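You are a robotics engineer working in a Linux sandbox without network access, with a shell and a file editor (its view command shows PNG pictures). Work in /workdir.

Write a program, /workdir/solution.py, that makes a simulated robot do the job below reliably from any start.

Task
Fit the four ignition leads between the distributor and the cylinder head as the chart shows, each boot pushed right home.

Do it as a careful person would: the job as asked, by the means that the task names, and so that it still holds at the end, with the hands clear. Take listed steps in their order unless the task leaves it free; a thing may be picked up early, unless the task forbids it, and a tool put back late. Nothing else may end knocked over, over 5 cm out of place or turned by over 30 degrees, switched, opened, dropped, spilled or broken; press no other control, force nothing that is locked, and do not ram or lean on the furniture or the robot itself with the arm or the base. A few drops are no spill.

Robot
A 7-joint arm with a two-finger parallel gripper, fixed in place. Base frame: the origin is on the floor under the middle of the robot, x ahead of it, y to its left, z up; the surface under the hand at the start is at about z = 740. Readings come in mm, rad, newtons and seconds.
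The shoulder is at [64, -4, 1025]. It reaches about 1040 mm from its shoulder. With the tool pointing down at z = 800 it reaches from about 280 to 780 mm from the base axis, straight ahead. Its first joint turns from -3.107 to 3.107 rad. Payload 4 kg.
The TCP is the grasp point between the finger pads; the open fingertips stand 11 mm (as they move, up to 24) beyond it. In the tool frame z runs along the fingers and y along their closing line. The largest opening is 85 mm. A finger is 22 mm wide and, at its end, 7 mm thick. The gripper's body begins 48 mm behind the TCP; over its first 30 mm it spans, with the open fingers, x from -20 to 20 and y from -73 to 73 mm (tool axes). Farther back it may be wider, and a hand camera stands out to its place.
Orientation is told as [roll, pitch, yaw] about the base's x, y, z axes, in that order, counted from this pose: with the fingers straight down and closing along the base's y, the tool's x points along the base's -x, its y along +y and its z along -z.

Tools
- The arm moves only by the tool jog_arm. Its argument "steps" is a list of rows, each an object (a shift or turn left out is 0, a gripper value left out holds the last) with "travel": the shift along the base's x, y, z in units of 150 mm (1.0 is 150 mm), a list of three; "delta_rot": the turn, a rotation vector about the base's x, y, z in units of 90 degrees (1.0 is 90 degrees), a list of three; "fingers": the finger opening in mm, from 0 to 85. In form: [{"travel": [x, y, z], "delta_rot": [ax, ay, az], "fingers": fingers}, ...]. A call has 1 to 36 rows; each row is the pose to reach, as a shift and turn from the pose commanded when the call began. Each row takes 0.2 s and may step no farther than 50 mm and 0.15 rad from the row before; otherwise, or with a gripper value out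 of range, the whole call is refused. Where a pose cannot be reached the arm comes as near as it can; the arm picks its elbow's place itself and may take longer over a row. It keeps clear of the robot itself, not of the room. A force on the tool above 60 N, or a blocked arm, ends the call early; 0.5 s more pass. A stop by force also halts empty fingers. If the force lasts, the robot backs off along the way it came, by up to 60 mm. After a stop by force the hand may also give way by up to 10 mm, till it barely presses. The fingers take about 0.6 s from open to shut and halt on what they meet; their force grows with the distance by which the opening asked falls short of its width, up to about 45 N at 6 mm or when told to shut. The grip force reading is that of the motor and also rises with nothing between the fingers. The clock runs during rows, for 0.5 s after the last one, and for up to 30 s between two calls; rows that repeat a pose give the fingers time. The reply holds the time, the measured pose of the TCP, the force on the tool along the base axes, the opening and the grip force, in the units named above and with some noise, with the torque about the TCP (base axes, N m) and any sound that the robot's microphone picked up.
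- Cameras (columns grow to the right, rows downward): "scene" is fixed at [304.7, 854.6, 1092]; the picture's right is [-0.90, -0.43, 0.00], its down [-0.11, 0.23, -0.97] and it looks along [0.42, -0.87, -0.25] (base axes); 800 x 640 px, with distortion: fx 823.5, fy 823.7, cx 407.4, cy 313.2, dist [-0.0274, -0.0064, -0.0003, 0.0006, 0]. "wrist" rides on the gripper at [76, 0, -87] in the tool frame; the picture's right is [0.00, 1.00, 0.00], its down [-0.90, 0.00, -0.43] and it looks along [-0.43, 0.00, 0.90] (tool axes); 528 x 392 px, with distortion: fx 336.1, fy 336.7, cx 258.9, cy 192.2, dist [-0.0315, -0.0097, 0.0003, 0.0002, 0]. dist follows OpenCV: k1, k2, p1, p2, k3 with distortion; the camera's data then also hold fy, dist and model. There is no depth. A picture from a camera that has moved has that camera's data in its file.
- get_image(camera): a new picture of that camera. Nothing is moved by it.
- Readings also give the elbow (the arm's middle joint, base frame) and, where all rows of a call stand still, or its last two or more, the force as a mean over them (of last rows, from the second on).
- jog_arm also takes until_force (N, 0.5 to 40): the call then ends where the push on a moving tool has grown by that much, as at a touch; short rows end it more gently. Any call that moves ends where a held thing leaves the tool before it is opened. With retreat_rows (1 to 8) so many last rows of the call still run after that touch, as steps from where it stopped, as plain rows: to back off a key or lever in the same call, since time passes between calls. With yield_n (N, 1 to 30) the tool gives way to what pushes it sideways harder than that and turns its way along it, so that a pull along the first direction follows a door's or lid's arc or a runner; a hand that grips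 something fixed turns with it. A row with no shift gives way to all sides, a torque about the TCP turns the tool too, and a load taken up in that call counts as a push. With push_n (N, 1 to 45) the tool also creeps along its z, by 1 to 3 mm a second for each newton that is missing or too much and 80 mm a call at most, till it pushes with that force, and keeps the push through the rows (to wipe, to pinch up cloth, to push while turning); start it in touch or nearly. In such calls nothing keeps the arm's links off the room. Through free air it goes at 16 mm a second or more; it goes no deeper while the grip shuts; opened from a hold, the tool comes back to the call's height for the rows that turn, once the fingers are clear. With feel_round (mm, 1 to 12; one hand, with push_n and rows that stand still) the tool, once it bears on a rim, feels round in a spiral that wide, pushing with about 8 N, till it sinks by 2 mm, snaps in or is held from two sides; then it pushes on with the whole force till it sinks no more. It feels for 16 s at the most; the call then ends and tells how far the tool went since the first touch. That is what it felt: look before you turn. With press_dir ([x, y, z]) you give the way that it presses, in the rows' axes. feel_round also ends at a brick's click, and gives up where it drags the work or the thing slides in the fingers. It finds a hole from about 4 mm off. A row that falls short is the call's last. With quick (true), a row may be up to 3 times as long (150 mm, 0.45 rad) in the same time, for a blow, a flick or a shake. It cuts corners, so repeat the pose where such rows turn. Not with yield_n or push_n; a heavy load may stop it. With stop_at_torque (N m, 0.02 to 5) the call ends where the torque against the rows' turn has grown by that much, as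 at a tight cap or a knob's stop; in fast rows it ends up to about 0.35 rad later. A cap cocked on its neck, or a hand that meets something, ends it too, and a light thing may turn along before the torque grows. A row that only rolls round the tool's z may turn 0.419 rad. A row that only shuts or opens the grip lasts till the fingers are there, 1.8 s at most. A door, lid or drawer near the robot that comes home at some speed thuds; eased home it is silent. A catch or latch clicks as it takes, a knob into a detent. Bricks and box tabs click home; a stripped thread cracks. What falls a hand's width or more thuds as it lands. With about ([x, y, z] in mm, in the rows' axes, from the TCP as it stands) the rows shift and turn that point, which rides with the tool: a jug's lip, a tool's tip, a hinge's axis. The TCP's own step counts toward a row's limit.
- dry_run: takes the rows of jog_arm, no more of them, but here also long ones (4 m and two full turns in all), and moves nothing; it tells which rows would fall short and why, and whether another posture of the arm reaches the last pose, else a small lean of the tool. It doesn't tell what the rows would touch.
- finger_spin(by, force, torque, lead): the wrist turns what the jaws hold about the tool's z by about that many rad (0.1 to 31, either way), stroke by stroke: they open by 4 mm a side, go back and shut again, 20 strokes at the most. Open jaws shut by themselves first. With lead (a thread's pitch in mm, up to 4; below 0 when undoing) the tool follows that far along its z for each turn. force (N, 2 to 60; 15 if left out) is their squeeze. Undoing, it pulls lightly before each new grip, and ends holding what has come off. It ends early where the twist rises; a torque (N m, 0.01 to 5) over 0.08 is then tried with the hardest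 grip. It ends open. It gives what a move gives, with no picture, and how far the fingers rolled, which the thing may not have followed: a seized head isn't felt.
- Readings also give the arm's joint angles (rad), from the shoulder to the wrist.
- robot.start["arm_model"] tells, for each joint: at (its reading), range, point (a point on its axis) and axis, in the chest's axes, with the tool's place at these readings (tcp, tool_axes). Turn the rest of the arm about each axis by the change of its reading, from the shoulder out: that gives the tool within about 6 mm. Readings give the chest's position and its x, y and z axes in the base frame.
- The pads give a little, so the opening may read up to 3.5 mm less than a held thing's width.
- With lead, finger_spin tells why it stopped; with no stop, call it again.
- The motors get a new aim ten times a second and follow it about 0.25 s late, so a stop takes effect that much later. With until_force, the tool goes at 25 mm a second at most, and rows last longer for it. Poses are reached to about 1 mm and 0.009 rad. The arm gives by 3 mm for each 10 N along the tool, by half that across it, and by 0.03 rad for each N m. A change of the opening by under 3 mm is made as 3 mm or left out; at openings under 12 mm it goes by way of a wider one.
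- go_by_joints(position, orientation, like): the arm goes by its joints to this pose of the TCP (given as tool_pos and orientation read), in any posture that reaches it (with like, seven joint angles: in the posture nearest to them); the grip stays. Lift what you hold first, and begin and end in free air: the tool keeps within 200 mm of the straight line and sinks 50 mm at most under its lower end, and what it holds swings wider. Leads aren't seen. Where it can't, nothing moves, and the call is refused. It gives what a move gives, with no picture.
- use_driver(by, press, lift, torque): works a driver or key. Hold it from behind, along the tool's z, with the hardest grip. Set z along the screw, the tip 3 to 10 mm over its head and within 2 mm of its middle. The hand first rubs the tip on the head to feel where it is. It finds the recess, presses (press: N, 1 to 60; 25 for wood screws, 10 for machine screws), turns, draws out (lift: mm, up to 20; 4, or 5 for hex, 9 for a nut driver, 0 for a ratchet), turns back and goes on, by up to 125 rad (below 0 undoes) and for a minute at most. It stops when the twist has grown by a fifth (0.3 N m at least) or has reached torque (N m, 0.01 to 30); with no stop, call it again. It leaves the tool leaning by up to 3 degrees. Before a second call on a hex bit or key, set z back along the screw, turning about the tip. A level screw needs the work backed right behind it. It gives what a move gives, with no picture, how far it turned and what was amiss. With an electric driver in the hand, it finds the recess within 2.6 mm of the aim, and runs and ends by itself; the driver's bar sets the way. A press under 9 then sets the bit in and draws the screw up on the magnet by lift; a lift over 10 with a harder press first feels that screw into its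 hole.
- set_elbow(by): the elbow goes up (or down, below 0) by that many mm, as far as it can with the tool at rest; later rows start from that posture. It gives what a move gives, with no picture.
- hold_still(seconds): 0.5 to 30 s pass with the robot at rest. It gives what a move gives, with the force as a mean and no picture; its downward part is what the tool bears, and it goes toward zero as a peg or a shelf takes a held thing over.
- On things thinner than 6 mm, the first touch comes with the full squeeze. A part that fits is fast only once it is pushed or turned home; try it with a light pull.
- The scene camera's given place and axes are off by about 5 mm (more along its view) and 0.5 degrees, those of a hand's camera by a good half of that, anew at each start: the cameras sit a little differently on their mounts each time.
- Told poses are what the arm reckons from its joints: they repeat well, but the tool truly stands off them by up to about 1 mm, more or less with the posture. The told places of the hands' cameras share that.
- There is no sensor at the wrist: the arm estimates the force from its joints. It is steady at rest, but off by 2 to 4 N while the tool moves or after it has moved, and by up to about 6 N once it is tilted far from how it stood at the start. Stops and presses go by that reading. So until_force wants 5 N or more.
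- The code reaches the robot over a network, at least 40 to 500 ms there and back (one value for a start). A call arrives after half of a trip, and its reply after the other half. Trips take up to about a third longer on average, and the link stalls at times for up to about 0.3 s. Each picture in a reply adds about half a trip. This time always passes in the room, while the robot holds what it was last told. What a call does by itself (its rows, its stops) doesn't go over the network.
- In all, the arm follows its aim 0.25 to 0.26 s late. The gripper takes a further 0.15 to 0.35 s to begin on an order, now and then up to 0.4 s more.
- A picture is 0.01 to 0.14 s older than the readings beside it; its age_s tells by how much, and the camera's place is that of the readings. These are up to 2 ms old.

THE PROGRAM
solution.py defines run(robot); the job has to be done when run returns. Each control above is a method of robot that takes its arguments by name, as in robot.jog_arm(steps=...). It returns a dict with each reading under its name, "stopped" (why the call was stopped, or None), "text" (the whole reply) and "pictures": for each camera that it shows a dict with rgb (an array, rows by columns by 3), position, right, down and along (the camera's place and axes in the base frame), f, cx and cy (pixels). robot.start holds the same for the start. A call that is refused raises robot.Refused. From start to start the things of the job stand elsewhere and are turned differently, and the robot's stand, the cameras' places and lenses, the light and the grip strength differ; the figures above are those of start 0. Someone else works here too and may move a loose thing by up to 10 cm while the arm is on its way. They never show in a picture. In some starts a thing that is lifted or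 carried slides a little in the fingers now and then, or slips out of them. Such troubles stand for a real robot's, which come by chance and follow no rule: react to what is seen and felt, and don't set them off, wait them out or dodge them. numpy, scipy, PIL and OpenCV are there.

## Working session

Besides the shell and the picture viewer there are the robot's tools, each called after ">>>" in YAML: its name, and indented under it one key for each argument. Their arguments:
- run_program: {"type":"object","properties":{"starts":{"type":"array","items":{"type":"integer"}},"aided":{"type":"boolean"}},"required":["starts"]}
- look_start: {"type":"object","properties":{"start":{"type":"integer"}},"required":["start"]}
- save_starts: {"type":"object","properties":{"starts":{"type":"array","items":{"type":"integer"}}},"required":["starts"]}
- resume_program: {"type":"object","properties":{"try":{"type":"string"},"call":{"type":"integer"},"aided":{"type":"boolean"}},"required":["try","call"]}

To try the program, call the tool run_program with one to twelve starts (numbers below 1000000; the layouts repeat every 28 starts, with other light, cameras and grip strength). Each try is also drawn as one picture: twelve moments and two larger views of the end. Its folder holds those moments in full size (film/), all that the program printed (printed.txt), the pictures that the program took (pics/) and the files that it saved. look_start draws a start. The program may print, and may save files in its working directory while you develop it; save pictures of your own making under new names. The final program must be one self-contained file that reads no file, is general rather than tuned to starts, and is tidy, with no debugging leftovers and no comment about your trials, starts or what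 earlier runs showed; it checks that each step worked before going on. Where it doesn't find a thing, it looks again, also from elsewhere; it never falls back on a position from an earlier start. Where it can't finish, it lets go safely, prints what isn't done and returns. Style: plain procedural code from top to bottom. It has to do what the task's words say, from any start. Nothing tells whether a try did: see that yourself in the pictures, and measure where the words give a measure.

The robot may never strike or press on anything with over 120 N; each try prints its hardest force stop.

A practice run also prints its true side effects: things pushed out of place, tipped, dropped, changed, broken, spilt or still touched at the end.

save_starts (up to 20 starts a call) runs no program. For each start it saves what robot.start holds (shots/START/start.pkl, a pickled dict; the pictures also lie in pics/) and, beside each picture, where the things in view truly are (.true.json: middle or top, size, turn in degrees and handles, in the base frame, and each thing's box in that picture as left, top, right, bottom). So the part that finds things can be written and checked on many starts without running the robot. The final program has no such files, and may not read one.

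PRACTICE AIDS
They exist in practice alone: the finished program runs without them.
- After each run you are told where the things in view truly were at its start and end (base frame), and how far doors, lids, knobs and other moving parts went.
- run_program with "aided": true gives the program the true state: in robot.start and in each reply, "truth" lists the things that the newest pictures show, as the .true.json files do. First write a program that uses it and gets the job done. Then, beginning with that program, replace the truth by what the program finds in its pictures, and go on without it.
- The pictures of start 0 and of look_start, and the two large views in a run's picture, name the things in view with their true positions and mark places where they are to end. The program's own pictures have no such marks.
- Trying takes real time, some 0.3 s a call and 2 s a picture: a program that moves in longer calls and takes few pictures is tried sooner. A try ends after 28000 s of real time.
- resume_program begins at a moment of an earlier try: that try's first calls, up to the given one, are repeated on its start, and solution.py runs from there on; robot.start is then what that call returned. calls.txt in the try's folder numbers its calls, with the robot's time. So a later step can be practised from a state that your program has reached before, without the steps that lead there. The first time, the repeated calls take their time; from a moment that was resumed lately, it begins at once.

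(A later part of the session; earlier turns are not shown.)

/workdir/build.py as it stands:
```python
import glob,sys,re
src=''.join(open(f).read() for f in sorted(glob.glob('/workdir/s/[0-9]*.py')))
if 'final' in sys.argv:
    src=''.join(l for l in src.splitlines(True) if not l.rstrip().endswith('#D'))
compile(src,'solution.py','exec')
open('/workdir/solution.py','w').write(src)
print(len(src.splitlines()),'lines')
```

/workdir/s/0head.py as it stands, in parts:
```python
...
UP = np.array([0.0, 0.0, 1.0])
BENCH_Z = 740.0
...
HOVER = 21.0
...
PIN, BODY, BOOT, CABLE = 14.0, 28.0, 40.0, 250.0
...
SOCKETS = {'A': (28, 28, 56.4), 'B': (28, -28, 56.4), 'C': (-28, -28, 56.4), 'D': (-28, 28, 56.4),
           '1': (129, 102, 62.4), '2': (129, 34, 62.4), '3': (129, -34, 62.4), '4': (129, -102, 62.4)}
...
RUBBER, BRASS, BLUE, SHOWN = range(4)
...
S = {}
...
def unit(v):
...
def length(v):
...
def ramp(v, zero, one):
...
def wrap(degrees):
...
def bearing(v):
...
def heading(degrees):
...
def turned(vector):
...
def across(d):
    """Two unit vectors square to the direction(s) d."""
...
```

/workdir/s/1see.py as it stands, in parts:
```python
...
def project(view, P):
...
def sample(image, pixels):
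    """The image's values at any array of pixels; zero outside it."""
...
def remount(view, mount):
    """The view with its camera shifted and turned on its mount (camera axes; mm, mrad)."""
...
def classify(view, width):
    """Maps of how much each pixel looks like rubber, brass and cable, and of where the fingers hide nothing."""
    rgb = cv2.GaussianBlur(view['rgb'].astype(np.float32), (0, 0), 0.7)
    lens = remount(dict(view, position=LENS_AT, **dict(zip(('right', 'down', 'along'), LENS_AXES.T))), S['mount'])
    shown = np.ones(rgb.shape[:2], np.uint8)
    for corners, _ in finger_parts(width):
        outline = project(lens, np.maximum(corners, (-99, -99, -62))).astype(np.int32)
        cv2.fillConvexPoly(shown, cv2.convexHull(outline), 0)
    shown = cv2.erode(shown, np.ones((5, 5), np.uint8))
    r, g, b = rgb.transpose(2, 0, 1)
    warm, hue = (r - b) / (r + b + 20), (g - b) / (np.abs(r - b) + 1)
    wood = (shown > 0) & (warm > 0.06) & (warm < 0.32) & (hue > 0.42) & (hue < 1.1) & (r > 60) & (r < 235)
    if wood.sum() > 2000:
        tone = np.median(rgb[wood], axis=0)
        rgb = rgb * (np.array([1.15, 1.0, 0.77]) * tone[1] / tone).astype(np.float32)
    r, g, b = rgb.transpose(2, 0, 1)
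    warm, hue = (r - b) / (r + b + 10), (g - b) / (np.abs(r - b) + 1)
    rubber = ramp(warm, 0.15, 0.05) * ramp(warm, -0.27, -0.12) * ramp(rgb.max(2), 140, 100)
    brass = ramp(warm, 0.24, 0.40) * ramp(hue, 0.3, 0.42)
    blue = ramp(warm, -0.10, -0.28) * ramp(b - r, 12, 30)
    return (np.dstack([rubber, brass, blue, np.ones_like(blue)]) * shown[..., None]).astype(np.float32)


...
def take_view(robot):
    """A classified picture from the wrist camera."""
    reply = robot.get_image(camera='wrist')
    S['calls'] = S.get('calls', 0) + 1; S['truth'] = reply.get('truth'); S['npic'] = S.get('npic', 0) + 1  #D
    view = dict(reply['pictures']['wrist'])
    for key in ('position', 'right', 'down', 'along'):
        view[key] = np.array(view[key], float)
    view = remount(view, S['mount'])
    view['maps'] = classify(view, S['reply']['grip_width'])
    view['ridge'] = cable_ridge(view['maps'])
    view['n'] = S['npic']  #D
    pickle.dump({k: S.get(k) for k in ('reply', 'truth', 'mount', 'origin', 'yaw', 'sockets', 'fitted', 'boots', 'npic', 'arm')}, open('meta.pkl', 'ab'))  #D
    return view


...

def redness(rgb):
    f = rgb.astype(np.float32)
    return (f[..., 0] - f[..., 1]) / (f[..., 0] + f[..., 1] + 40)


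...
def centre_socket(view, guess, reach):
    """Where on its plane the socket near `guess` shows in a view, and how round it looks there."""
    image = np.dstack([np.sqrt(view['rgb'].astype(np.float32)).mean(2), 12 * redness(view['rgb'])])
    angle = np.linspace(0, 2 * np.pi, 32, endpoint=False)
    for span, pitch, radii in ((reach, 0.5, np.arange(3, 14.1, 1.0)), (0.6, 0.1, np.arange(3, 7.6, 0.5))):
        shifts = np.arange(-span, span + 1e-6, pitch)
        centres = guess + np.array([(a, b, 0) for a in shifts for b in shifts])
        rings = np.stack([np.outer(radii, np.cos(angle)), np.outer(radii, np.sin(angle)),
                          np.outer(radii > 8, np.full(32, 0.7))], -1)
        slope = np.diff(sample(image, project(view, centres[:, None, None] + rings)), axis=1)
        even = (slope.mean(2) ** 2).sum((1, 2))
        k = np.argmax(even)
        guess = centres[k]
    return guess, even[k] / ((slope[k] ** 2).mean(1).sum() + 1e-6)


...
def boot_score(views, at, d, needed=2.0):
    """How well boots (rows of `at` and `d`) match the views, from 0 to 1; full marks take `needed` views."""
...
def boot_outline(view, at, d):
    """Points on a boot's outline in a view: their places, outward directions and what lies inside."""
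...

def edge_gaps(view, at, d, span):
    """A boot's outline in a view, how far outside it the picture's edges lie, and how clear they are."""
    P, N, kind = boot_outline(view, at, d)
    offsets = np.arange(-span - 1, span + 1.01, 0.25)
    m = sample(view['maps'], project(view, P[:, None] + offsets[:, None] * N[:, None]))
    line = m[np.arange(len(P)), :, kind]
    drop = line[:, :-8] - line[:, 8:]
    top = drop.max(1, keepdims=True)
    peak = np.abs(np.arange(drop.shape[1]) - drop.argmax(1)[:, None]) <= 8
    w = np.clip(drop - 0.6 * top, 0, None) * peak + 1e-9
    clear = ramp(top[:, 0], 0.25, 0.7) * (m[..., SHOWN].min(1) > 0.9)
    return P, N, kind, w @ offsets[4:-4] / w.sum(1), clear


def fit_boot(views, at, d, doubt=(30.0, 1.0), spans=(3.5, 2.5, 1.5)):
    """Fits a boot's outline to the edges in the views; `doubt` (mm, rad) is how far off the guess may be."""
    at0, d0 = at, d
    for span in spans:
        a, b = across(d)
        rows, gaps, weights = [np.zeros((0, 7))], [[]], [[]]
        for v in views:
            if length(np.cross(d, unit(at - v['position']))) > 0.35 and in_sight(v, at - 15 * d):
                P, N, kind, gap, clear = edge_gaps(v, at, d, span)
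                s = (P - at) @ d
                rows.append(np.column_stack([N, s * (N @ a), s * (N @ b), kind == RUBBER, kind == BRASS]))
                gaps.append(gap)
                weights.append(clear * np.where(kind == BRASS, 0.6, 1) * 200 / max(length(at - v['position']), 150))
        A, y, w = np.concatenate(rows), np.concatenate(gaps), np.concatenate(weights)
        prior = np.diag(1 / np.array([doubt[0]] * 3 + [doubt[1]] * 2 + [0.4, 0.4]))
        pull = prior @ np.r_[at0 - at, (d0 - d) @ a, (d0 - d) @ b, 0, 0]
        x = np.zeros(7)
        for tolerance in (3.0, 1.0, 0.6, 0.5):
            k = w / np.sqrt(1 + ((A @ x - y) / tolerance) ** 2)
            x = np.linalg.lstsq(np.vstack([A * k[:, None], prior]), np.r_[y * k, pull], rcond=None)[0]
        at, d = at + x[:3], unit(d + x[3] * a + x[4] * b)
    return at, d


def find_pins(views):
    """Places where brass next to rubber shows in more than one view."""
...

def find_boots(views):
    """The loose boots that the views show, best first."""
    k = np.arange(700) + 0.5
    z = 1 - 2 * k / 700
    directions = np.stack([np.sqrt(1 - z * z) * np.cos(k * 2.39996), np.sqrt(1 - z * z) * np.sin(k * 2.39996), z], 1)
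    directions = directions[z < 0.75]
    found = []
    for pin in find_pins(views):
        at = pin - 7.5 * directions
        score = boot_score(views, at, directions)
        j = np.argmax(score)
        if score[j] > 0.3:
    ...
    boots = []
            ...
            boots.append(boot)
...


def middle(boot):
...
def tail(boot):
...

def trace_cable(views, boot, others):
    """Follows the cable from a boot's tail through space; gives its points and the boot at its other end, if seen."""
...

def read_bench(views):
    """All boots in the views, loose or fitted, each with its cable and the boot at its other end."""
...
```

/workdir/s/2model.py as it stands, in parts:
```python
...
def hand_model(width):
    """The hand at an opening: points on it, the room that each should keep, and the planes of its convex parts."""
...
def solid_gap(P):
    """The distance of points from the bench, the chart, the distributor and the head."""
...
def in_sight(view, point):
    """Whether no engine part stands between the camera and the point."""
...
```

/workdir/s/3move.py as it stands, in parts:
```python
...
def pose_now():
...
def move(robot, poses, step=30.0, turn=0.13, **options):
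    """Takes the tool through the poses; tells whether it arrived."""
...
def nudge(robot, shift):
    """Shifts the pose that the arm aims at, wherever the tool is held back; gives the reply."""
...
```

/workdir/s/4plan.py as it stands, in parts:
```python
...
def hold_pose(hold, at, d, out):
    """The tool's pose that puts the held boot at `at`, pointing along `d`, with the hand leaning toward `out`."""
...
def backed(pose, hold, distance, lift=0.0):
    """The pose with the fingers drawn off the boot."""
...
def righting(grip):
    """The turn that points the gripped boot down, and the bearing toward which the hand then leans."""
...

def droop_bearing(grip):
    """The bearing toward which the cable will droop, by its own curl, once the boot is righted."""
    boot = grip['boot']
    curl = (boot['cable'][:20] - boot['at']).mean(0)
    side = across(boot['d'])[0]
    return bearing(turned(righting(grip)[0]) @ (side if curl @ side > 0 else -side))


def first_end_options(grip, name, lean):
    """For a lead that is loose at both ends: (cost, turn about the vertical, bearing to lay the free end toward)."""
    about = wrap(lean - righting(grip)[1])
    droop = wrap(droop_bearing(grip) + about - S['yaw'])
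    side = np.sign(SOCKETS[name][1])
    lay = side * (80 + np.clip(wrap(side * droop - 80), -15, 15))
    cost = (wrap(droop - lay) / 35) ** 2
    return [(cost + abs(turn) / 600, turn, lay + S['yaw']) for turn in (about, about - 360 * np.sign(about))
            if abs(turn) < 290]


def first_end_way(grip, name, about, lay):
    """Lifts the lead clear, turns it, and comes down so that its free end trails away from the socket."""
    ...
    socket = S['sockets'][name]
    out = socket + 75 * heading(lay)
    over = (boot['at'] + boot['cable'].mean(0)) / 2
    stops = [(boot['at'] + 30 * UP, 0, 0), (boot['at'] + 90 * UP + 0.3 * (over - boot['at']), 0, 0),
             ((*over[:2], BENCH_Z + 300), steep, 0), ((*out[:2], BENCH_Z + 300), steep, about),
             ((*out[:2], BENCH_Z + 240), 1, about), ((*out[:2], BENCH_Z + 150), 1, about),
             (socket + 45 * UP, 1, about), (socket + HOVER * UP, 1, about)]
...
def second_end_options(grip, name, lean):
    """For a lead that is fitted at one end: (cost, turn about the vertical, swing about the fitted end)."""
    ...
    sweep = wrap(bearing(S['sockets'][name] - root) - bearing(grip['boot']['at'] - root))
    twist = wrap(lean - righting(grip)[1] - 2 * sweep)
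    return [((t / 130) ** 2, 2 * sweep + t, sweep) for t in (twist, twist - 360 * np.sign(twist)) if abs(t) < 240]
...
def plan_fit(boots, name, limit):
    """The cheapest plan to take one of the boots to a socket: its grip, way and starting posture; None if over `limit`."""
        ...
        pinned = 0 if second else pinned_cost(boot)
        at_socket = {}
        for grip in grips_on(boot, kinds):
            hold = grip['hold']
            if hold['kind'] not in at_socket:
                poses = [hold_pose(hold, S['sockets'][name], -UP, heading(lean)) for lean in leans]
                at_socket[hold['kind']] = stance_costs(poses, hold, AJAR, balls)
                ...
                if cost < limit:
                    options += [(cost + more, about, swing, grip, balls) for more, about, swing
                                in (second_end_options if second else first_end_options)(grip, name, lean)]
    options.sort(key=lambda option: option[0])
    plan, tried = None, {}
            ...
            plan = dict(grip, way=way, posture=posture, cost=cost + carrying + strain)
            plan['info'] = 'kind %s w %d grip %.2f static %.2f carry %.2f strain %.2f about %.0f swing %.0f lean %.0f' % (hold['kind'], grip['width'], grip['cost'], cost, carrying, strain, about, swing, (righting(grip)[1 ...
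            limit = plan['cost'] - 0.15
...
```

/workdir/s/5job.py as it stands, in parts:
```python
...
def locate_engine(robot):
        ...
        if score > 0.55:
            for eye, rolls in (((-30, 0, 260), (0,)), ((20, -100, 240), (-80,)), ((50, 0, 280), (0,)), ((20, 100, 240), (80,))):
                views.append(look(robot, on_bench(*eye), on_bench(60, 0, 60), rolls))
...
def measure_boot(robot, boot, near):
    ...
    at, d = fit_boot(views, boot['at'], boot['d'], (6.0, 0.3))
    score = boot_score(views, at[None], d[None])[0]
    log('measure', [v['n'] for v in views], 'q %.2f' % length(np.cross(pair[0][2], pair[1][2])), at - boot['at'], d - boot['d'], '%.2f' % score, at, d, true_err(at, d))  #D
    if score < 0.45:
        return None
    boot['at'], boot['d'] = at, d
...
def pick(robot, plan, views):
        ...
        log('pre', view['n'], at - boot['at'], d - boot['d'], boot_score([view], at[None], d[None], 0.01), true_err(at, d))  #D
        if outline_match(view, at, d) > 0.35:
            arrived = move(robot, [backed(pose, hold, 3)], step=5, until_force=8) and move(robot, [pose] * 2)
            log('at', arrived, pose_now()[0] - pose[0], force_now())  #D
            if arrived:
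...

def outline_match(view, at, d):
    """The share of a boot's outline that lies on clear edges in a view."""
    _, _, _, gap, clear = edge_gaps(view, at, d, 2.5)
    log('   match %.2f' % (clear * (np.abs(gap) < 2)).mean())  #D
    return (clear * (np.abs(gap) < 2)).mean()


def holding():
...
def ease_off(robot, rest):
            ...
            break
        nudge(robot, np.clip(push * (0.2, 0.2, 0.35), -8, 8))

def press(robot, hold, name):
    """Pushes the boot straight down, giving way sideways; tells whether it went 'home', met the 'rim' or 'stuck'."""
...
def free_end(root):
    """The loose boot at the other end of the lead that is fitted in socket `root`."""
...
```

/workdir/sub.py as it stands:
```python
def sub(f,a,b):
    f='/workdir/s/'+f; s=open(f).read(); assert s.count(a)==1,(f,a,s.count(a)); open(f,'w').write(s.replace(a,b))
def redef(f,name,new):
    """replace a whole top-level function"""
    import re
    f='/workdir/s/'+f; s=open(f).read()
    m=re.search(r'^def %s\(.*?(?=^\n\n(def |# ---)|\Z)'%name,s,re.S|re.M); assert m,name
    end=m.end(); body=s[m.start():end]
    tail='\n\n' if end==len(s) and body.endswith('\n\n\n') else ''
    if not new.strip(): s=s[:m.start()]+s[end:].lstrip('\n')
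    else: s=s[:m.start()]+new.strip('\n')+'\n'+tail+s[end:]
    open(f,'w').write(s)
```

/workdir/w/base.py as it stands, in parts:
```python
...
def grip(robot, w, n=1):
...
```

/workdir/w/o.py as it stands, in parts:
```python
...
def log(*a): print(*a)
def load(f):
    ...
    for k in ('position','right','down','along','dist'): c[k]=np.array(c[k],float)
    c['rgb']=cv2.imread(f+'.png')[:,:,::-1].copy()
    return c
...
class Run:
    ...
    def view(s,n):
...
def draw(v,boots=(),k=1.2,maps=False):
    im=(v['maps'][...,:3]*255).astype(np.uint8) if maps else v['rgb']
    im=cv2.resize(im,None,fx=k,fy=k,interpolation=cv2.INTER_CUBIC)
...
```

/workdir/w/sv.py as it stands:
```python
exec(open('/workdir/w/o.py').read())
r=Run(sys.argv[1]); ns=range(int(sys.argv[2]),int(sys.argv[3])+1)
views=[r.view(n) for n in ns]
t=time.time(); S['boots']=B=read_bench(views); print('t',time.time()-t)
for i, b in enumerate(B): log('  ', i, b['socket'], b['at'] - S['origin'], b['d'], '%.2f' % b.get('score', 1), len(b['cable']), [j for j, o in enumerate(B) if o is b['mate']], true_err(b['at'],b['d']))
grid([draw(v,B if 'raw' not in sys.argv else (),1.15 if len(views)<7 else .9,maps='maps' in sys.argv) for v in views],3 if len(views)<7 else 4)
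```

View /workdir/w/a.png

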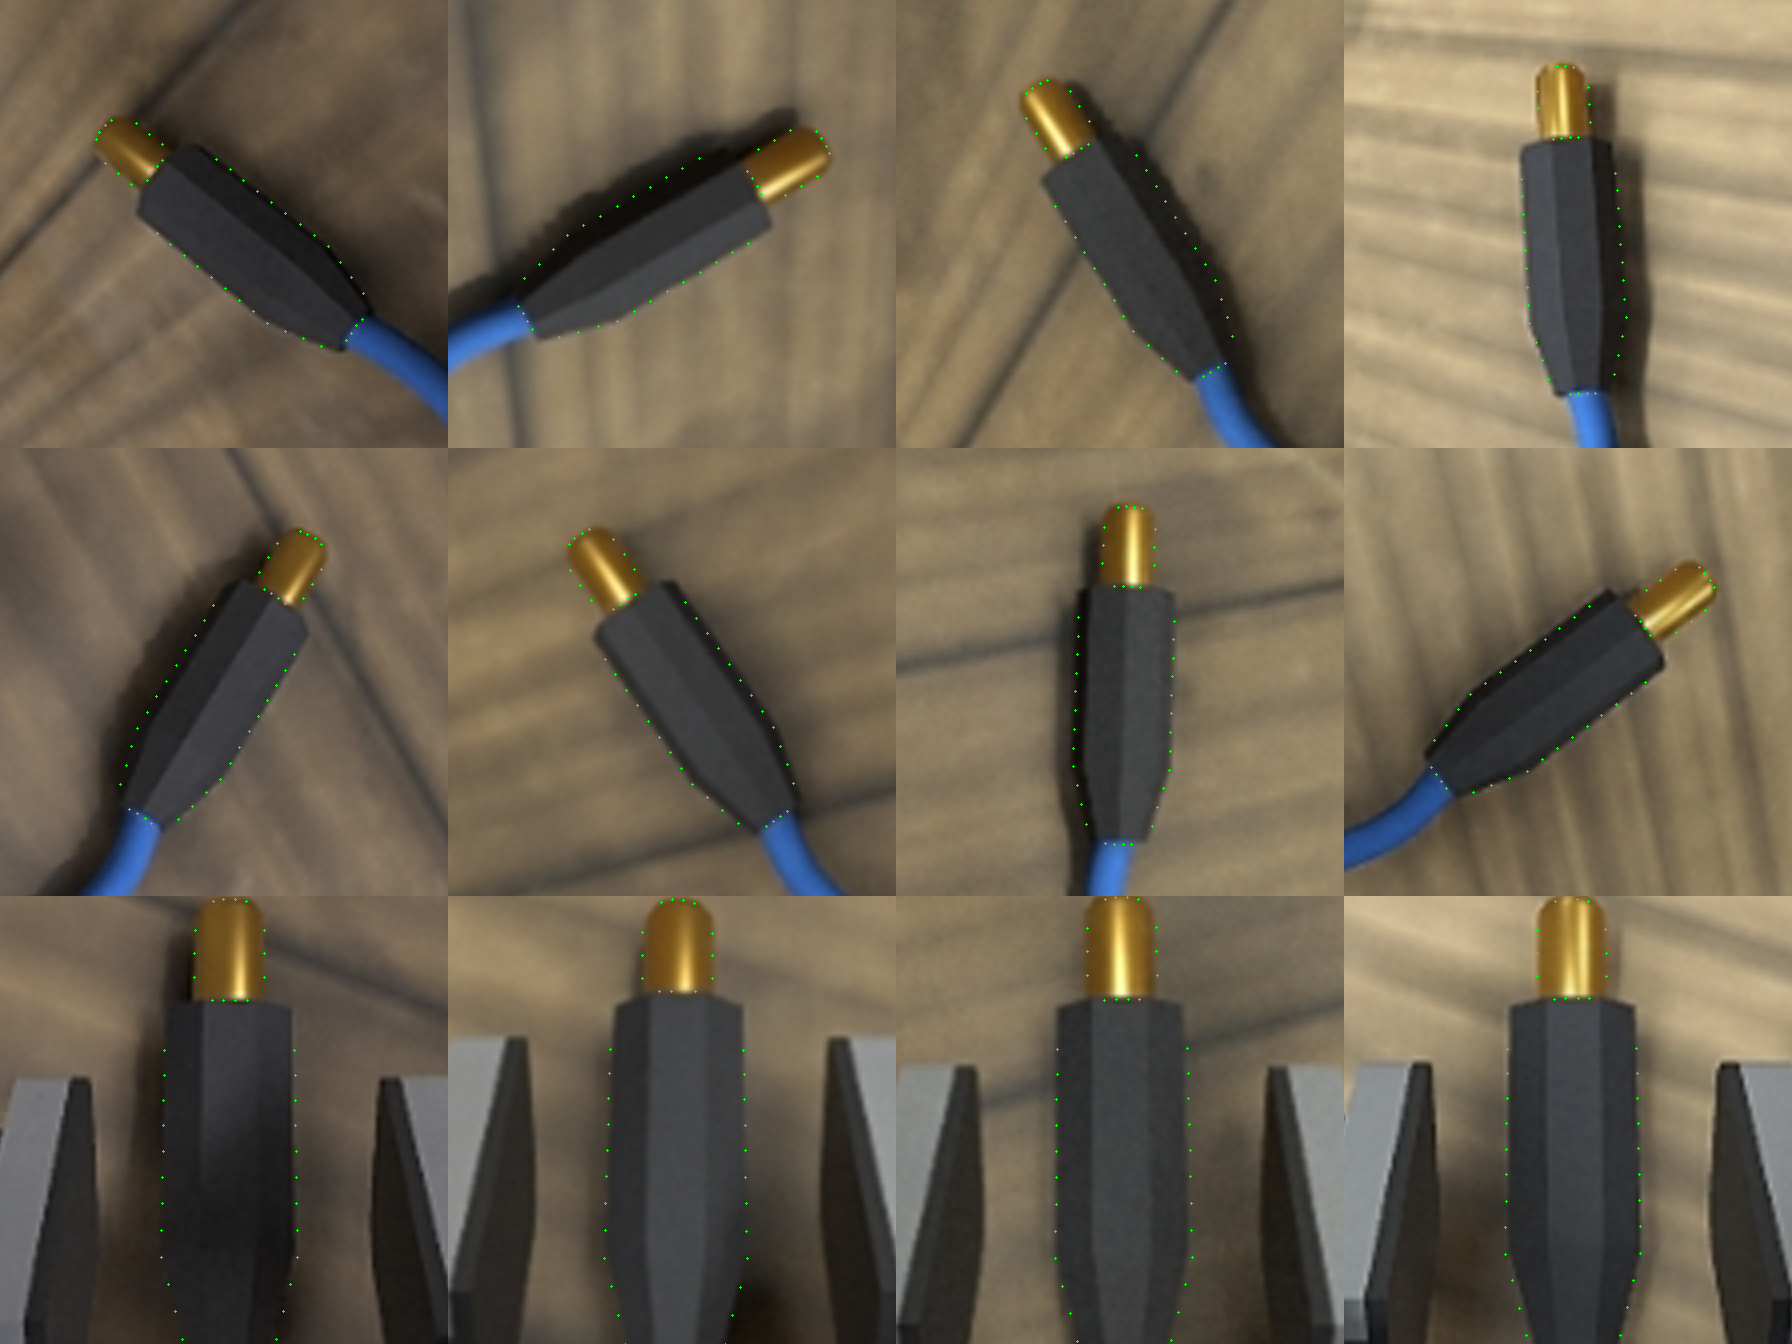

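```bash
cd /workdir && python3 - <<'E'
from sub import *
redef('1see.py','edge_gaps','''
def rough_edges(view, P, N, kind, span):
    """How far outside the outline's points their kind of stuff ends in a view, and how clearly."""
    offsets = np.arange(-span - 1, span + 1.01, 0.25)
    m = sample(view['maps'], project(view, P[:, None] + offsets[:, None] * N[:, None]))
    line = m[np.arange(len(P)), :, kind]
    drop = line[:, :-8] - line[:, 8:]
    top = drop.max(1, keepdims=True)
    peak = np.abs(np.arange(drop.shape[1]) - drop.argmax(1)[:, None]) <= 8
    w = np.clip(drop - 0.6 * top, 0, None) * peak + 1e-9
    return w @ offsets[4:-4] / w.sum(1), ramp(top[:, 0], 0.25, 0.7) * (m[..., SHOWN].min(1) > 0.9)


def fine_edges(view, P, N):
    """How far outside the outline's points the colour is half way from inside to outside, and how clearly."""
    reach = 2.2 * length(P.mean(0) - view['position']) / view['f']
    gap = np.zeros(len(P))
    for _ in range(3):
        offsets = gap[:, None] + np.linspace(-reach, reach, 13)
        line = sample(view['rgb'], project(view, P[:, None] + offsets[..., None] * N[:, None]))
        inner, outer = line[:, :2].mean(1, keepdims=True), line[:, -2:].mean(1, keepdims=True)
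        contrast = length(inner - outer)
        inside = np.clip(((line - outer) * (inner - outer)).sum(2) / (contrast ** 2 + 1e-6), 0, 1)
        gap = gap + (inside.mean(1) - 0.5) * 2 * reach
    return gap, ramp(contrast[:, 0], 10, 45) * (np.abs(gap) < 1.5)
''')
redef('1see.py','fit_boot','''
def fit_boot(views, at, d, doubt=(30.0, 1.0), spans=(3.5, 2.5, 1.5, 1.5)):
    """Fits a boot's outline to the edges in the views; `doubt` (mm, rad) is how far off the guess may be."""
    at0, d0 = at, d
    views = [v for v in views if length(np.cross(d, unit(at - v['position']))) > 0.35 and in_sight(v, at - 15 * d)]
    for span in spans if views else ():
        a, b = across(d)
        rows, gaps, weights = [], [], []
        for v in views:
            P, N, kind = boot_outline(v, at, d)
            gap, clear = rough_edges(v, P, N, kind, span)
            if span < 2:
                gap, sharp = fine_edges(v, P, N)
                clear = clear * sharp
            s = (P - at) @ d
            rows.append(np.column_stack([N, s * (N @ a), s * (N @ b), kind == RUBBER, kind == BRASS]))
            gaps.append(gap)
            weights.append(clear * np.where(kind == BRASS, 0.6, 1) * 200 / max(length(at - v['position']), 150))
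        A, y, w = np.concatenate(rows), np.concatenate(gaps), np.concatenate(weights)
        prior = np.diag(1 / np.array([doubt[0]] * 3 + [doubt[1]] * 2 + [0.4, 0.4]))
        pull = prior @ np.r_[at0 - at, (d0 - d) @ a, (d0 - d) @ b, 0, 0]
        x = np.zeros(7)
        for tolerance in (3.0, 1.0, 0.6, 0.5):
            k = w / np.sqrt(1 + ((A @ x - y) / tolerance) ** 2)
            x = np.linalg.lstsq(np.vstack([A * k[:, None], prior]), np.r_[y * k, pull], rcond=None)[0]
        at, d = at + x[:3], unit(d + x[3] * a + x[4] * b)
    return at, d
''')
sub('1see.py',"    view = remount(view, S['mount'])\n    view['maps']","    view = remount(view, S['mount'])\n    view['rgb'] = view['rgb'].astype(np.float32)\n    view['maps']")
sub('1see.py',"cv2.GaussianBlur(view['rgb'].astype(np.float32), ","cv2.GaussianBlur(view['rgb'], ")
sub('1see.py',"np.sqrt(view['rgb'].astype(np.float32))","np.sqrt(view['rgb'])")
redef('1see.py','redness','''
def redness(rgb):
    return (rgb[..., 0] - rgb[..., 1]) / (rgb[..., 0] + rgb[..., 1] + 40)
''')
s=open('w/o.py').read()
s=s.replace("[:,:,::-1].copy()","[:,:,::-1].astype(np.float32)").replace("if maps else v['rgb']","if maps else v['rgb'].astype(np.uint8)")
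open('w/o.py','w').write(s)
E
cat > w/t.py <<'E'
exec(open('/workdir/w/o.py').read())
import re
G=[];W=[]
for run in ('009_start0','009_start2','009_start15','009_start18','008_start1','008_start2','008_start15'):
    r=Run(run); L=open(r.dir+'/log.txt').read()
    m=re.search(r'measure \[(\d+), (\d+)\].*\] [\d.]+ \[(.*?)\] \[(.*?)\]',L); n=int(m[1]); at=np.array(m[3].split(),float); d=unit(np.array(m[4].split(),float))
    views=[r.view(k) for k in (n,n+1,n+2)]
    a2,d2=fit_boot(views[:2],at,d)
    at,d=fit_boot(views,at,d); print(run,a2-13*d2,np.degrees(d2[2:]),at-13*d,np.degrees(d[2:]))
    at[2]=(at-13*d)[2]; d=unit(d*[1,1,0])
    for v in views:
        P,N,kind=boot_outline(v,at,d); gap,clear=fine_edges(v,P,N); G.append(gap);W.append(clear*rough_edges(v,P,N,kind,1.5)[1])
G=np.array(G);W=np.array(W)**2;m=(G*W).sum(0)/W.sum(0);sd=np.sqrt(((G-m)**2*W).sum(0)/W.sum(0))
for a in (m,sd): print(a[:15],'\n',a[15:30],'\n',a[30:])
E
python3 w/t.py
```

```text
009_start0 [762.05 401.51 747.89] [0.19] [762.02 401.85 747.79] [0.32]
009_start2 [ 763.59 -273.26  746.94] [-0.11] [ 763.58 -273.16  747.21] [0.15]
009_start15 [ 778.9  -226.18  747.44] [-0.1] [ 778.86 -226.05  747.22] [-0.58]
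009_start18 [ 443.72 -421.82  747.25] [0.34] [ 443.72 -421.66  747.37] [0.07]
008_start1 [ 749.09 -290.02  747.49] [0.1] [ 748.84 -290.11  747.55] [0.11]
008_start2 [ 763.67 -273.65  747.43] [0.17] [ 763.42 -273.65  747.5 ] [0.07]
008_start15 [ 778.83 -226.72  748.48] [0.28] [ 779.03 -226.29  747.01] [-0.56]
[ 0.15  0.16  0.07  0.07  0.1   0.11  0.11  0.09  0.03  0.17  0.13  0.05 -0.18 -0.21 -0.25] 
 [ 0.14  0.11  0.13  0.07  0.2   0.1   0.17  0.19  0.14  0.12  0.11  0.11 -0.41 -0.4  -0.28] 
 [-0.01 -0.06 -0.05  0.01 -0.01 -0.06 -0.06 -0.09  0.11  0.26  0.18  0.03]
[0.51 0.46 0.4  0.23 0.37 0.23 0.23 0.25 0.4  0.24 0.23 0.25 0.38 0.37 0.39] 
 [0.3  0.27 0.25 0.29 0.34 0.23 0.32 0.28 0.27 0.26 0.23 0.26 0.45 0.38 0.39] 
 [0.17 0.2  0.22 0.17 0.15 0.14 0.2  0.23 0.34 0.19 0.36 0.47]
```

```bash
cd /workdir && python3 - <<'E'
from sub import *
redef('1see.py','trace_cable','''
def trace_cable(views, boot, others, homing):
    """Follows the cable from a boot's tail through space, drawn toward the others' tails if `homing`.

    Gives the cable's points as far as it is seen, and its ways to other boots as (cost, points, boot, other).
    """
    step = 5.0
    bends = np.array([(0, 0)] + [(r * np.cos(a + r * 9), r * np.sin(a + r * 9))
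                                 for r, n in ((0.1, 6), (0.22, 8), (0.4, 10)) for a in np.arange(n) * 2 * np.pi / n])
    paths, heads, cost, seen = tail(boot)[None, None], -boot['d'][None], np.zeros(1), np.ones((1, 1))
    links = []
    for n in range(1, int((CABLE + 20) / step)):
        a, b = across(heads)
        h = unit(heads[:, None] + bends[:, :1] * a[:, None] + bends[:, 1:] * b[:, None])
        P = paths[:, -1:] + step * h
        m = np.array([sample(v['ridge'], project(v, P)) * in_sight(v, P[0, 0]) for v in views])
        good = ((m[..., 0] * m[..., 1]).sum(0) + 0.25) / (m[..., 1].sum(0) + 0.5)
        total = (cost[:, None] + 1 - good + 1.5 * (bends ** 2).sum(1)
                 + 0.3 * ramp(P[..., 2], BENCH_Z + 2, BENCH_Z - 2)).ravel()
        astray = np.min([length(P - tail(o)) for o in others], 0).ravel() + n * step - CABLE if homing else 0
        order = np.argsort(total + 0.3 * np.maximum(astray, 0))[:2500]
        cell = np.floor(np.concatenate([P / 1.5, h / 0.2], 2).reshape(-1, 6)[order]) @ (997 ** 0.5) ** np.arange(6)
        order = order[np.sort(np.unique(cell, return_index=True)[1])[:250]]
        parent = order // len(bends)
        paths = np.concatenate([paths[parent], P.reshape(-1, 1, 3)[order]], 1)
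        seen = np.concatenate([seen[parent], good.reshape(-1, 1)[order]], 1)
        heads, cost = h.reshape(-1, 3)[order], total[order]
        for other in others if n * step > CABLE - 25 else ():
            there = np.flatnonzero((length(paths[:, -1] - tail(other)) < 5) & (heads @ other['d'] > 0.6))
            if len(there) and cost[there[0]] / n < 0.5:
                links.append(((cost[there[0]] + 0.1 * abs(n * step - CABLE)) / n, paths[there[0]], boot, other))
    return paths[0][:np.argmax(np.cumsum(seen[0] - 0.55)) + 1], links


def boot_at_end(views, cable):
    """The boot at the end of a cable that was followed all the way, even with its pin hidden; or None."""
    if length(np.diff(cable, axis=0)).sum() < CABLE - 30:
        return None
    directions = all_directions()
    directions = directions[directions @ unit(cable[-3] - cable[-7]) > 0.5]
    at = (cable[-6:, None] + BOOT * directions).reshape(-1, 3)
    return best_boot(views, at, np.tile(directions, (6, 1)), 0.15)


def read_bench(views):
    """All boots in the views, loose or fitted, each with its cable and the boot at its other end."""
    boots = [{'at': S['sockets'][name], 'd': -UP, 'socket': name, 'mate': None} for name in S['fitted']]
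    for boot in find_boots(views):
        if is_new(boot, boots):
            boots.append(boot)
    for homing in (False, True):
        single, links = [b for b in boots if b['mate'] is None], []
        for boot in single:
            others = [b for b in single if b is not boot and length(tail(b) - tail(boot)) < CABLE]
            if others or not homing:
                cable, ways = trace_cable(views, boot, others, homing)
                boot.setdefault('cable', cable)
                links += ways
        for cost, cable, boot, other in sorted(links, key=lambda link: link[0]):
            if boot['mate'] is None and other['mate'] is None:
                boot.update(mate=other, cable=cable)
                other.update(mate=boot, cable=cable[::-1])
                boot['link'] = other['link'] = cost + homing  #D
        for boot in single:
            other = None if boot['mate'] or homing else boot_at_end(views, boot['cable'])
            if other and other['score'] > 0.2 and is_new(other, boots):
                cable = boot['cable'][:np.argmin(length(boot['cable'] - tail(other))) + 1]
                boot.update(mate=other, cable=cable)
                other.update(mate=boot, cable=cable[::-1])
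                boots.append(other)
    return boots
''')
s=open('s/1see.py').read()
i=s.rindex('def read_bench(views):'); s=s[:i]; open('s/1see.py','w').write(s)
redef('1see.py','find_boots','''
def all_directions():
    k = np.arange(700) + 0.5
    z = 1 - 2 * k / len(k)
    return np.stack([np.sqrt(1 - z * z) * np.cos(k * 2.39996), np.sqrt(1 - z * z) * np.sin(k * 2.39996), z], 1)


def best_boot(views, at, d, least):
    """The best of many guesses at a loose boot, fitted to the views; None if it scores under `least`."""
    score = boot_score(views, at, d)
    j = np.argmax(score)
    if score[j] < least:
        return None
    at, d = fit_boot(views, at[j], d[j], (10.0, 0.5))
    return {'at': at, 'd': d, 'socket': None, 'mate': None, 'score': boot_score(views, at[None], d[None])[0]}


def find_boots(views):
    """The loose boots whose pins the views show, best first; one may be listed twice."""
    directions = all_directions()
    found = [best_boot(views, pin - 7.5 * directions, directions, 0.3) for pin in find_pins(views)]
    return sorted([b for b in found if b and b['score'] > 0.45], key=lambda b: -b['score'])


def is_new(boot, boots):
    return all(length(middle(boot) - middle(b)) > 11 for b in boots)
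''')
redef('4plan.py','droop_bearing','''
def droop_bearing(grip):
    """The bearing toward which the cable will hang once the boot is righted: off the hand, toward its own curl."""
    boot = grip['boot']
    side = across(boot['d'])[0]
    side = side if (boot['cable'][:20] - boot['at']).mean(0) @ side > 0 else -side
    return bearing(turned(righting(grip)[0]) @ (0.8 * side - 0.6 * UP))


def landing_spots(name, balls):
    """Places on the bench, beside the engine, for the free end of the lead in a socket, and their costs."""
    side = np.sign(SOCKETS[name][1])
    angles = np.arange(55, 121, 5)
    spots = S['sockets'][name] + 205 * np.array([heading(S['yaw'] + side * angle) for angle in angles])
    spots[:, 2] = BENCH_Z
    room = length(spots[:, None, :2] - balls[:, :2]).min(1, initial=99)
    walls = np.min([solid_gap(spots + 35 * heading(a) + 10 * UP) for a in range(0, 360, 45)], 0) < 9
    return spots, ((angles - 80) / 40) ** 2 + 1.5 * ramp(room, 45, 10) + 3 * walls
''')
redef('4plan.py','first_end_options','''
def first_end_options(grip, name, lean, landing):
    """For a lead that is loose at both ends: (cost, turn about the vertical, where to be as the free end lands)."""
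    about = wrap(lean - grip['lean'])
    droop = grip['droop'] + about
    spots, costs = landing
    costs = costs + (wrap(bearing(spots - S['sockets'][name]) - droop) / 45) ** 2
    best = np.argmin(costs)
    return [(costs[best] + abs(turn) / 600, turn, spots[best] - 152 * heading(droop))
            for turn in (about, about - 360 * np.sign(about)) if abs(turn) < 290]
''')
sub('4plan.py',"def first_end_way(grip, name, about, lay):","def first_end_way(grip, name, about, out):")
sub('4plan.py',"    out = socket + 75 * heading(lay)\n","")
sub('4plan.py',"((*out[:2], BENCH_Z + 150), 1, about)","((*out[:2], BENCH_Z + 125), 1, about)")
sub('4plan.py',"((*out[:2], BENCH_Z + 240), 1, about)","((*out[:2], BENCH_Z + 270), 1, about)")
sub('4plan.py',"twist = wrap(lean - righting(grip)[1] - 2 * sweep)","twist = wrap(lean - grip['lean'] - 2 * sweep)")
sub('4plan.py',"""            hold = grip['hold']
            if hold['kind'] not""","""            hold = grip['hold']
            grip.update(lean=righting(grip)[1], droop=droop_bearing(grip))
            if hold['kind'] not""")
sub('4plan.py',"""        at_socket = {}
""","""        landing, at_socket = landing_spots(name, balls), {}
""")
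sub('4plan.py',"""                    options += [(cost + more, about, swing, grip, balls) for more, about, swing
                                in (second_end_options if second else first_end_options)(grip, name, lean)]
""","""                    turns = second_end_options(grip, name, lean) if second else first_end_options(grip, name, lean, landing)
                    options += [(cost + more, about, swing, grip, balls) for more, about, swing in turns]
""")
sub('4plan.py',"swing %.0f lean","swing %s lean")
sub('4plan.py',"about, swing, (righting","about, np.round(swing), (righting")
redef('5job.py','outline_match','''
def outline_match(view, at, d):
    """The share of a boot's outline that lies on clear edges in a view."""
    gap, clear = rough_edges(view, *boot_outline(view, at, d), 2.5)
    log('   match %.2f' % (clear * (np.abs(gap) < 2)).mean())  #D
    return (clear * (np.abs(gap) < 2)).mean()
''')
sub('5job.py',"    if score < 0.45:\n","    if len(views) < 2 or min(outline_match(v, at, d) for v in views) < 0.3:\n")
sub('5job.py',"    score = boot_score(views, at[None], d[None])[0]\n","    score = boot_score(views, at[None], d[None])[0]  #D\n")
sub('5job.py',"""            arrived = move(robot, [backed(pose, hold, 3)], step=5, until_force=8) and move(robot, [pose] * 2)
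""","""            pose = hold_pose(hold, at, d, pose[1] @ hold['out'])
            gap = (pose[0] + hand_model(plan['width'])[0] @ pose[1].T)[:, 2].min() - BENCH_Z
            deep = backed(pose, hold, 0, -gap - 0.8) if gap < 2.5 else pose
            arrived = move(robot, [backed(pose, hold, 3)], step=5, until_force=8) and move(robot, [deep] * 2)
""")
sub('5job.py',"((-30, 0, 260), (0,)), ((20, -100, 240), (-80,)), ((50, 0, 280), (0,)), ((20, 100, 240), (80,))","((20, -100, 250), (60,)), ((-20, 0, 280), (0,)), ((20, 100, 250), (-60,))")
sub('5job.py',"len(b['cable']), [j","len(b['cable']), '%.2f' % b.get('link', -1), [j")
s=open('w/sv.py').read().replace("len(b['cable']), [j","len(b['cable']), '%.2f' % b.get('link', -1), [j"); open('w/sv.py','w').write(s)
E
python3 w/sv.py 008_start2 5 11;python3 w/sv.py 008_start2 18 22; python3 w/sv.py 008_start15 19 23;  python3 w/sv.py 008_start1 18 22; grep -h calib runs/00[89]*/log.txt; cat > w/t.py <<'E'
exec(open('/workdir/w/o.py').read())
r=Run('008_start15')
for n in range(1,6):
    v=r.view(n); print(v['position'],v['along'],v['right'],S['reply']['joint angles'],S['reply']['clock'])
for run,a in (('008_start2',18),('008_start15',19),('008_start1',18)):
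    r=Run(run); views=[r.view(n) for n in range(a,a+5)]
    S['boots']=read_bench(views); t=time.time()
    plan_fit(free_end('A'),'1',12); print(time.time()-t)
E
python3 w/t.py
```

```text
t 2.9526195526123047
   0 None [-45.09 212.4    7.38] [-0.98  0.17 -0.04] 0.94 51 0.29 [6] ERR [-0.23 -0.32 -0.15] tilt 88/87 yaw 80/72.0
   1 None [ -47.08 -180.3     6.91] [-0.97 -0.22 -0.  ] 0.94 51 0.33 [7] ERR [ 0.66 -0.84 -0.05] tilt 90/90 yaw 103/102.0
   2 None [235.22 254.42   8.67] [ 0.93  0.37 -0.01] 0.91 50 0.31 [5] ERR [-1.82 -0.77  1.82] tilt 89/90 yaw 111/111.0
   3 None [ -43.83 -320.49    7.54] [-0.95 -0.32 -0.03] 0.91 51 0.29 [4] ERR [0.56 0.18 0.88] tilt 89/90 yaw 108/108.0
   4 None [ 230.24 -229.04    7.49] [ 0.95  0.31 -0.03] 0.89 51 0.29 [3] ERR [-1.03 -0.54  0.9 ] tilt 88/90 yaw 108/108.0
   5 None [-34.4  151.12   6.64] [-0.93 -0.37 -0.01] 0.88 50 0.31 [2] ERR [-0.25 -0.54 -0.29] tilt 90/90 yaw 112/111.0
   6 None [242.72 165.8    5.49] [ 0.99 -0.16 -0.04] 0.87 51 0.29 [0] ERR [-0.04  0.4  -0.95] tilt 88/90 yaw 81/80.0
   7 None [ 235.78 -117.26    6.29] [ 0.97  0.22 -0.01] 0.77 51 0.33 [1] ERR [ 0.18 -0.62 -0.56] tilt 89/90 yaw 103/103.0
t 1.7699306011199951
   0 A [27.98 28.02 56.21] [-0. -0. -1.] 1.00 53 -1.00 [] ERR [0.05 0.57 0.21] tilt 0/1 yaw 90/173.0
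   1 None [ -46.99 -179.78    9.13] [-0.98 -0.22  0.02] 0.95 51 0.34 [6] ERR [ 0.76 -0.39  1.85] tilt 91/90 yaw 103/102.0
   2 None [-44.57 212.78   4.87] [-0.98  0.18 -0.1 ] 0.92 51 0.29 [5] ERR [ 0.23 -0.02 -1.88] tilt 84/86 yaw 80/72.0
   3 None [236.59 254.48   7.82] [0.94 0.34 0.  ] 0.89 50 0.31 [4] ERR [-0.56 -0.38  0.77] tilt 90/90 yaw 110/111.0
   4 None [-34.03 151.27   5.67] [-0.93 -0.37 -0.05] 0.88 50 0.31 [3] ERR [ 0.09 -0.35 -0.71] tilt 87/90 yaw 112/111.0
   5 None [242.87 165.8    6.23] [ 0.98 -0.17 -0.01] 0.67 51 0.29 [2] ERR [ 0.14  0.62 -0.66] tilt 90/90 yaw 80/80.0
   6 None [ 235.26 -116.85    7.33] [ 0.98  0.22 -0.03] 0.52 51 0.34 [1] ERR [-0.35 -0.11  0.74] tilt 88/90 yaw 103/103.0
t 1.9935886859893799
   0 A [28.12 27.88 56.83] [-0. -0. -1.] 1.00 52 -1.00 [7] ERR [0.09 1.22 0.83] tilt 0/1 yaw 90/172.0
   1 None [-27.27 168.96   7.1 ] [-0.91  0.41 -0.02] 0.95 51 0.37 [5] ERR [0.54 0.92 0.3 ] tilt 89/90 yaw 66/65.0
   2 None [ -52.02 -150.99   13.33] [-0.98 -0.16  0.12] 0.93 51 0.39 [6] ERR [-1.32  2.48  3.79] tilt 97/90 yaw 99/101.0
   3 None [236.21 196.94   6.18] [ 0.95  0.31 -0.03] 0.89 51 0.30 [4] ERR [-0.18  0.26 -0.38] tilt 88/90 yaw 108/109.0
   4 None [-37.58 102.75   6.24] [-0.94 -0.33 -0.03] 0.81 51 0.30 [3] ERR [-0.33  1.34 -0.38] tilt 88/90 yaw 109/109.0
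   5 None [235.5   46.85   6.13] [ 0.91 -0.42 -0.04] 0.52 51 0.37 [1] ERR [-0.3   0.68 -0.29] tilt 87/90 yaw 65/64.0
   6 None [232.91 -97.07   6.84] [ 0.98  0.18 -0.05] 0.50 51 0.39 [2] ERR [-0.9  -0.01 -0.46] tilt 87/89 yaw 100/99.0
   7 None [224.21 128.77  12.01] [ 0.4   0.32 -0.86] 0.33 52 -1.00 [0] ERR [-0.05 -0.05 -1.84] tilt 31/31 yaw 128/-73.0
t 1.3726832866668701
   0 A [28.05 27.95 56.7 ] [-0. -0. -1.] 1.00 52 -1.00 [5] ERR [-1.09  0.87  0.7 ] tilt 0/2 yaw 90/172.0
   1 None [-49.16 200.43   5.43] [-0.94  0.34 -0.05] 0.93 50 -1.00 [6] ERR [ 0.9   0.92 -1.87] tilt 87/90 yaw 70/71.0
   2 None [-47.78 382.53   6.44] [-0.93  0.38 -0.05] 0.92 51 0.28 [3] ERR [1.11 0.57 0.04] tilt 87/90 yaw 68/69.0
   3 None [222.43 278.11   6.28] [ 0.93 -0.37 -0.04] 0.87 51 0.28 [2] ERR [ 0.2  -0.21 -0.22] tilt 88/90 yaw 69/69.0
   4 None [ 218.6  -188.42    6.61] [ 1.   -0.08 -0.03] 0.73 53 -1.00 [7] ERR [-0.49 -0.4  -0.  ] tilt 88/90 yaw 85/85.0
   5 None [218.11 139.1   13.28] [ 0.35  0.34 -0.87] 0.32 52 -1.00 [0] ERR [ 0.48 -0.41 -0.36] tilt 29/30 yaw 135/-68.0
   6 None [226.38 106.74   5.67] [ 0.95 -0.32 -0.06] 0.33 50 -1.00 [1] ERR [-0.08 -0.23 -1.54] tilt 87/90 yaw 72/70.0
   7 None [ -69.86 -162.44   14.24] [-0.96  0.04 -0.26] 0.49 53 -1.00 [4] ERR [-0.47  2.01 10.66] tilt 75/90 yaw 88/85.0
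 14   41.3 calib [ 0.31  0.37 -3.73  1.58 -0.34 -2.32  0.86 -0.08  0.3  -0.1  -0.1  -0.03  0.13] 32 32
 12   36.5 calib [ 0.65 -3.23 -0.33 -4.87  6.83 -0.21  0.97 -4.66  0.43  0.75 -0.03  0.07 -0.21] 39 39
 14   42.8 calib [ 0.09  1.71  3.91 -1.03  5.88 -0.09 -1.93 -2.44 -0.19  0.03  0.03 -0.01  0.06] 32 32
 17   44.4 calib [-1.69  1.28 -0.49  2.33  0.15 -0.06  0.86  2.45 -0.42  0.09 -0.02 -0.17  0.02] 39 39
 12   36.9 calib [ 0.6  -3.11 -0.29 -4.6   6.97 -0.09  0.96 -4.66  0.36  0.73 -0.04  0.1  -0.23] 39 39
  9   29.7 calib [-1.01  2.25 -2.22  1.68  1.87 -0.53 -0.48  0.52  0.13 -0.   -0.07 -0.1  -0.23] 31 31
 14   43.0 calib [-0.15  1.5   3.82 -1.64  6.39  0.8  -1.95 -2.32 -0.02  0.    0.01 -0.07 -0.06] 32 32
[ 570.7   -0.4 1170.7] [-0.  0. -1.] [ 0. -1. -0.] [-0.019, 0.122, -0.017, 1.782, 0.002, 0.798, 0.003] 8.2
[563.9 114.2 999.1] [ 0.41 -0.   -0.91] [-0.02 -1.   -0.01] [0.937, 0.635, 0.757, 2.32, 0.126, -0.487, -0.623] 14.3
[612.8  14.2 979.2] [ 0.2   0.48 -0.86] [ 0.98 -0.07  0.19] [-0.141, 0.984, 0.443, 1.419, 1.861, -1.511, -0.471] 22.1
[ 643.5  113.8 1019.2] [ 0.05  0.   -1.  ] [-0.01 -1.   -0.  ] [0.218, 0.497, -0.079, 1.829, 0.476, 0.382, -0.695] 30.6
[615.  215.2 979.1] [ 0.18 -0.48 -0.86] [-0.98 -0.03 -0.19] [0.892, 1.304, 0.745, 0.705, 0.178, 1.623, -2.164] 36.5
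plan 1 0 0 None
3.123283386230469e-05
plan 1 0 0 None
0.09458208084106445
plan 1 376 1 ('kind (35, False, 11.0) w 28 grip 0.00 static 0.00 carry 0.00 strain 0.05 about 5 swing 6.0 lean 90', array([762.97,  99.03, 753.28]), array([ 0.29,  0.98, -0.1 ,  0.99,  0.48,  1.04,  0.82]))
0.28537821769714355
```

```bash
cd /workdir && python3 - <<'E'
from sub import *
sub('1see.py',"np.tile(directions, (6, 1)), 0.15)","np.tile(directions, (6, 1)), 0.03)")
sub('1see.py',"if other and other['score'] > 0.2 and is_new(other, boots):","if other and (other['score'] > 0.2 or boot['socket']) and is_new(other, boots):")
redef('5job.py','plug_in','''
def tipped(hold, degrees):
    """The hold with the boot turned between the pads, its pin toward the hand."""
    swing = turned(np.radians(degrees) * unit(np.cross(hold['d'], hold['out'])))
    return dict(hold, at=hold['at'] + BODY / 2 * (swing @ hold['d'] - hold['d']), d=swing @ hold['d'])


def plug_in(robot, hold, name):
    """Sets the held boot over its socket and presses it home, trying round the spot if it meets the rim."""
    lean = unit(pose_now()[1] @ hold['out'] * (1, 1, 0))
    for tilt, aside in ((0, 0), (5, 0), (-5, 0), (10, 0), (-10, 0), (0, 2.5), (0, -2.5), (15, 0)):
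        guess = tipped(hold, tilt)
        hover = hold_pose(guess, S['sockets'][name] + aside * np.cross(UP, lean) + HOVER * UP, -UP, lean)
        move(robot, [hover] * 2, step=6)
        outcome = press(robot, guess, name)
        if outcome == 'home':
            return True
        move(robot, [hover] * 2, step=6)
    return False
''')
sub('5job.py',"nudge(robot, np.clip(push * (0.2, 0.2, 0.35), -8, 8))","nudge(robot, np.clip(push * (0.2, 0.2, 0.4), -10, 10))")
E
python3 w/sv.py 008_start2 18 22 | tail -1; python3 build.py
cat > w/lg.sh <<'E'
#!/bin/bash
# lg.sh run_start : brief log
grep -vE "   push|^ *[0-9]+ +[0-9.]+    [0-9]+ (None|[A-D1-4]) |match|planned in|routes|gbj off|eye drawn" /workdir/runs/$1/log.txt | sed -E "s/, array\(\[[^]]*\]\)\)$//; s/array//; s/  +/ /g" | cut -c1-${2:-200}
E
chmod +x w/lg.sh
```

```text
   7 None [202.57 163.67  10.69] [ 0.21  0.47 -0.86] 0.18 53 -1.00 [0] ERR [ 0.88  2.17 -3.14] tilt 31/27 yaw 155/-55.0
1273 lines
```

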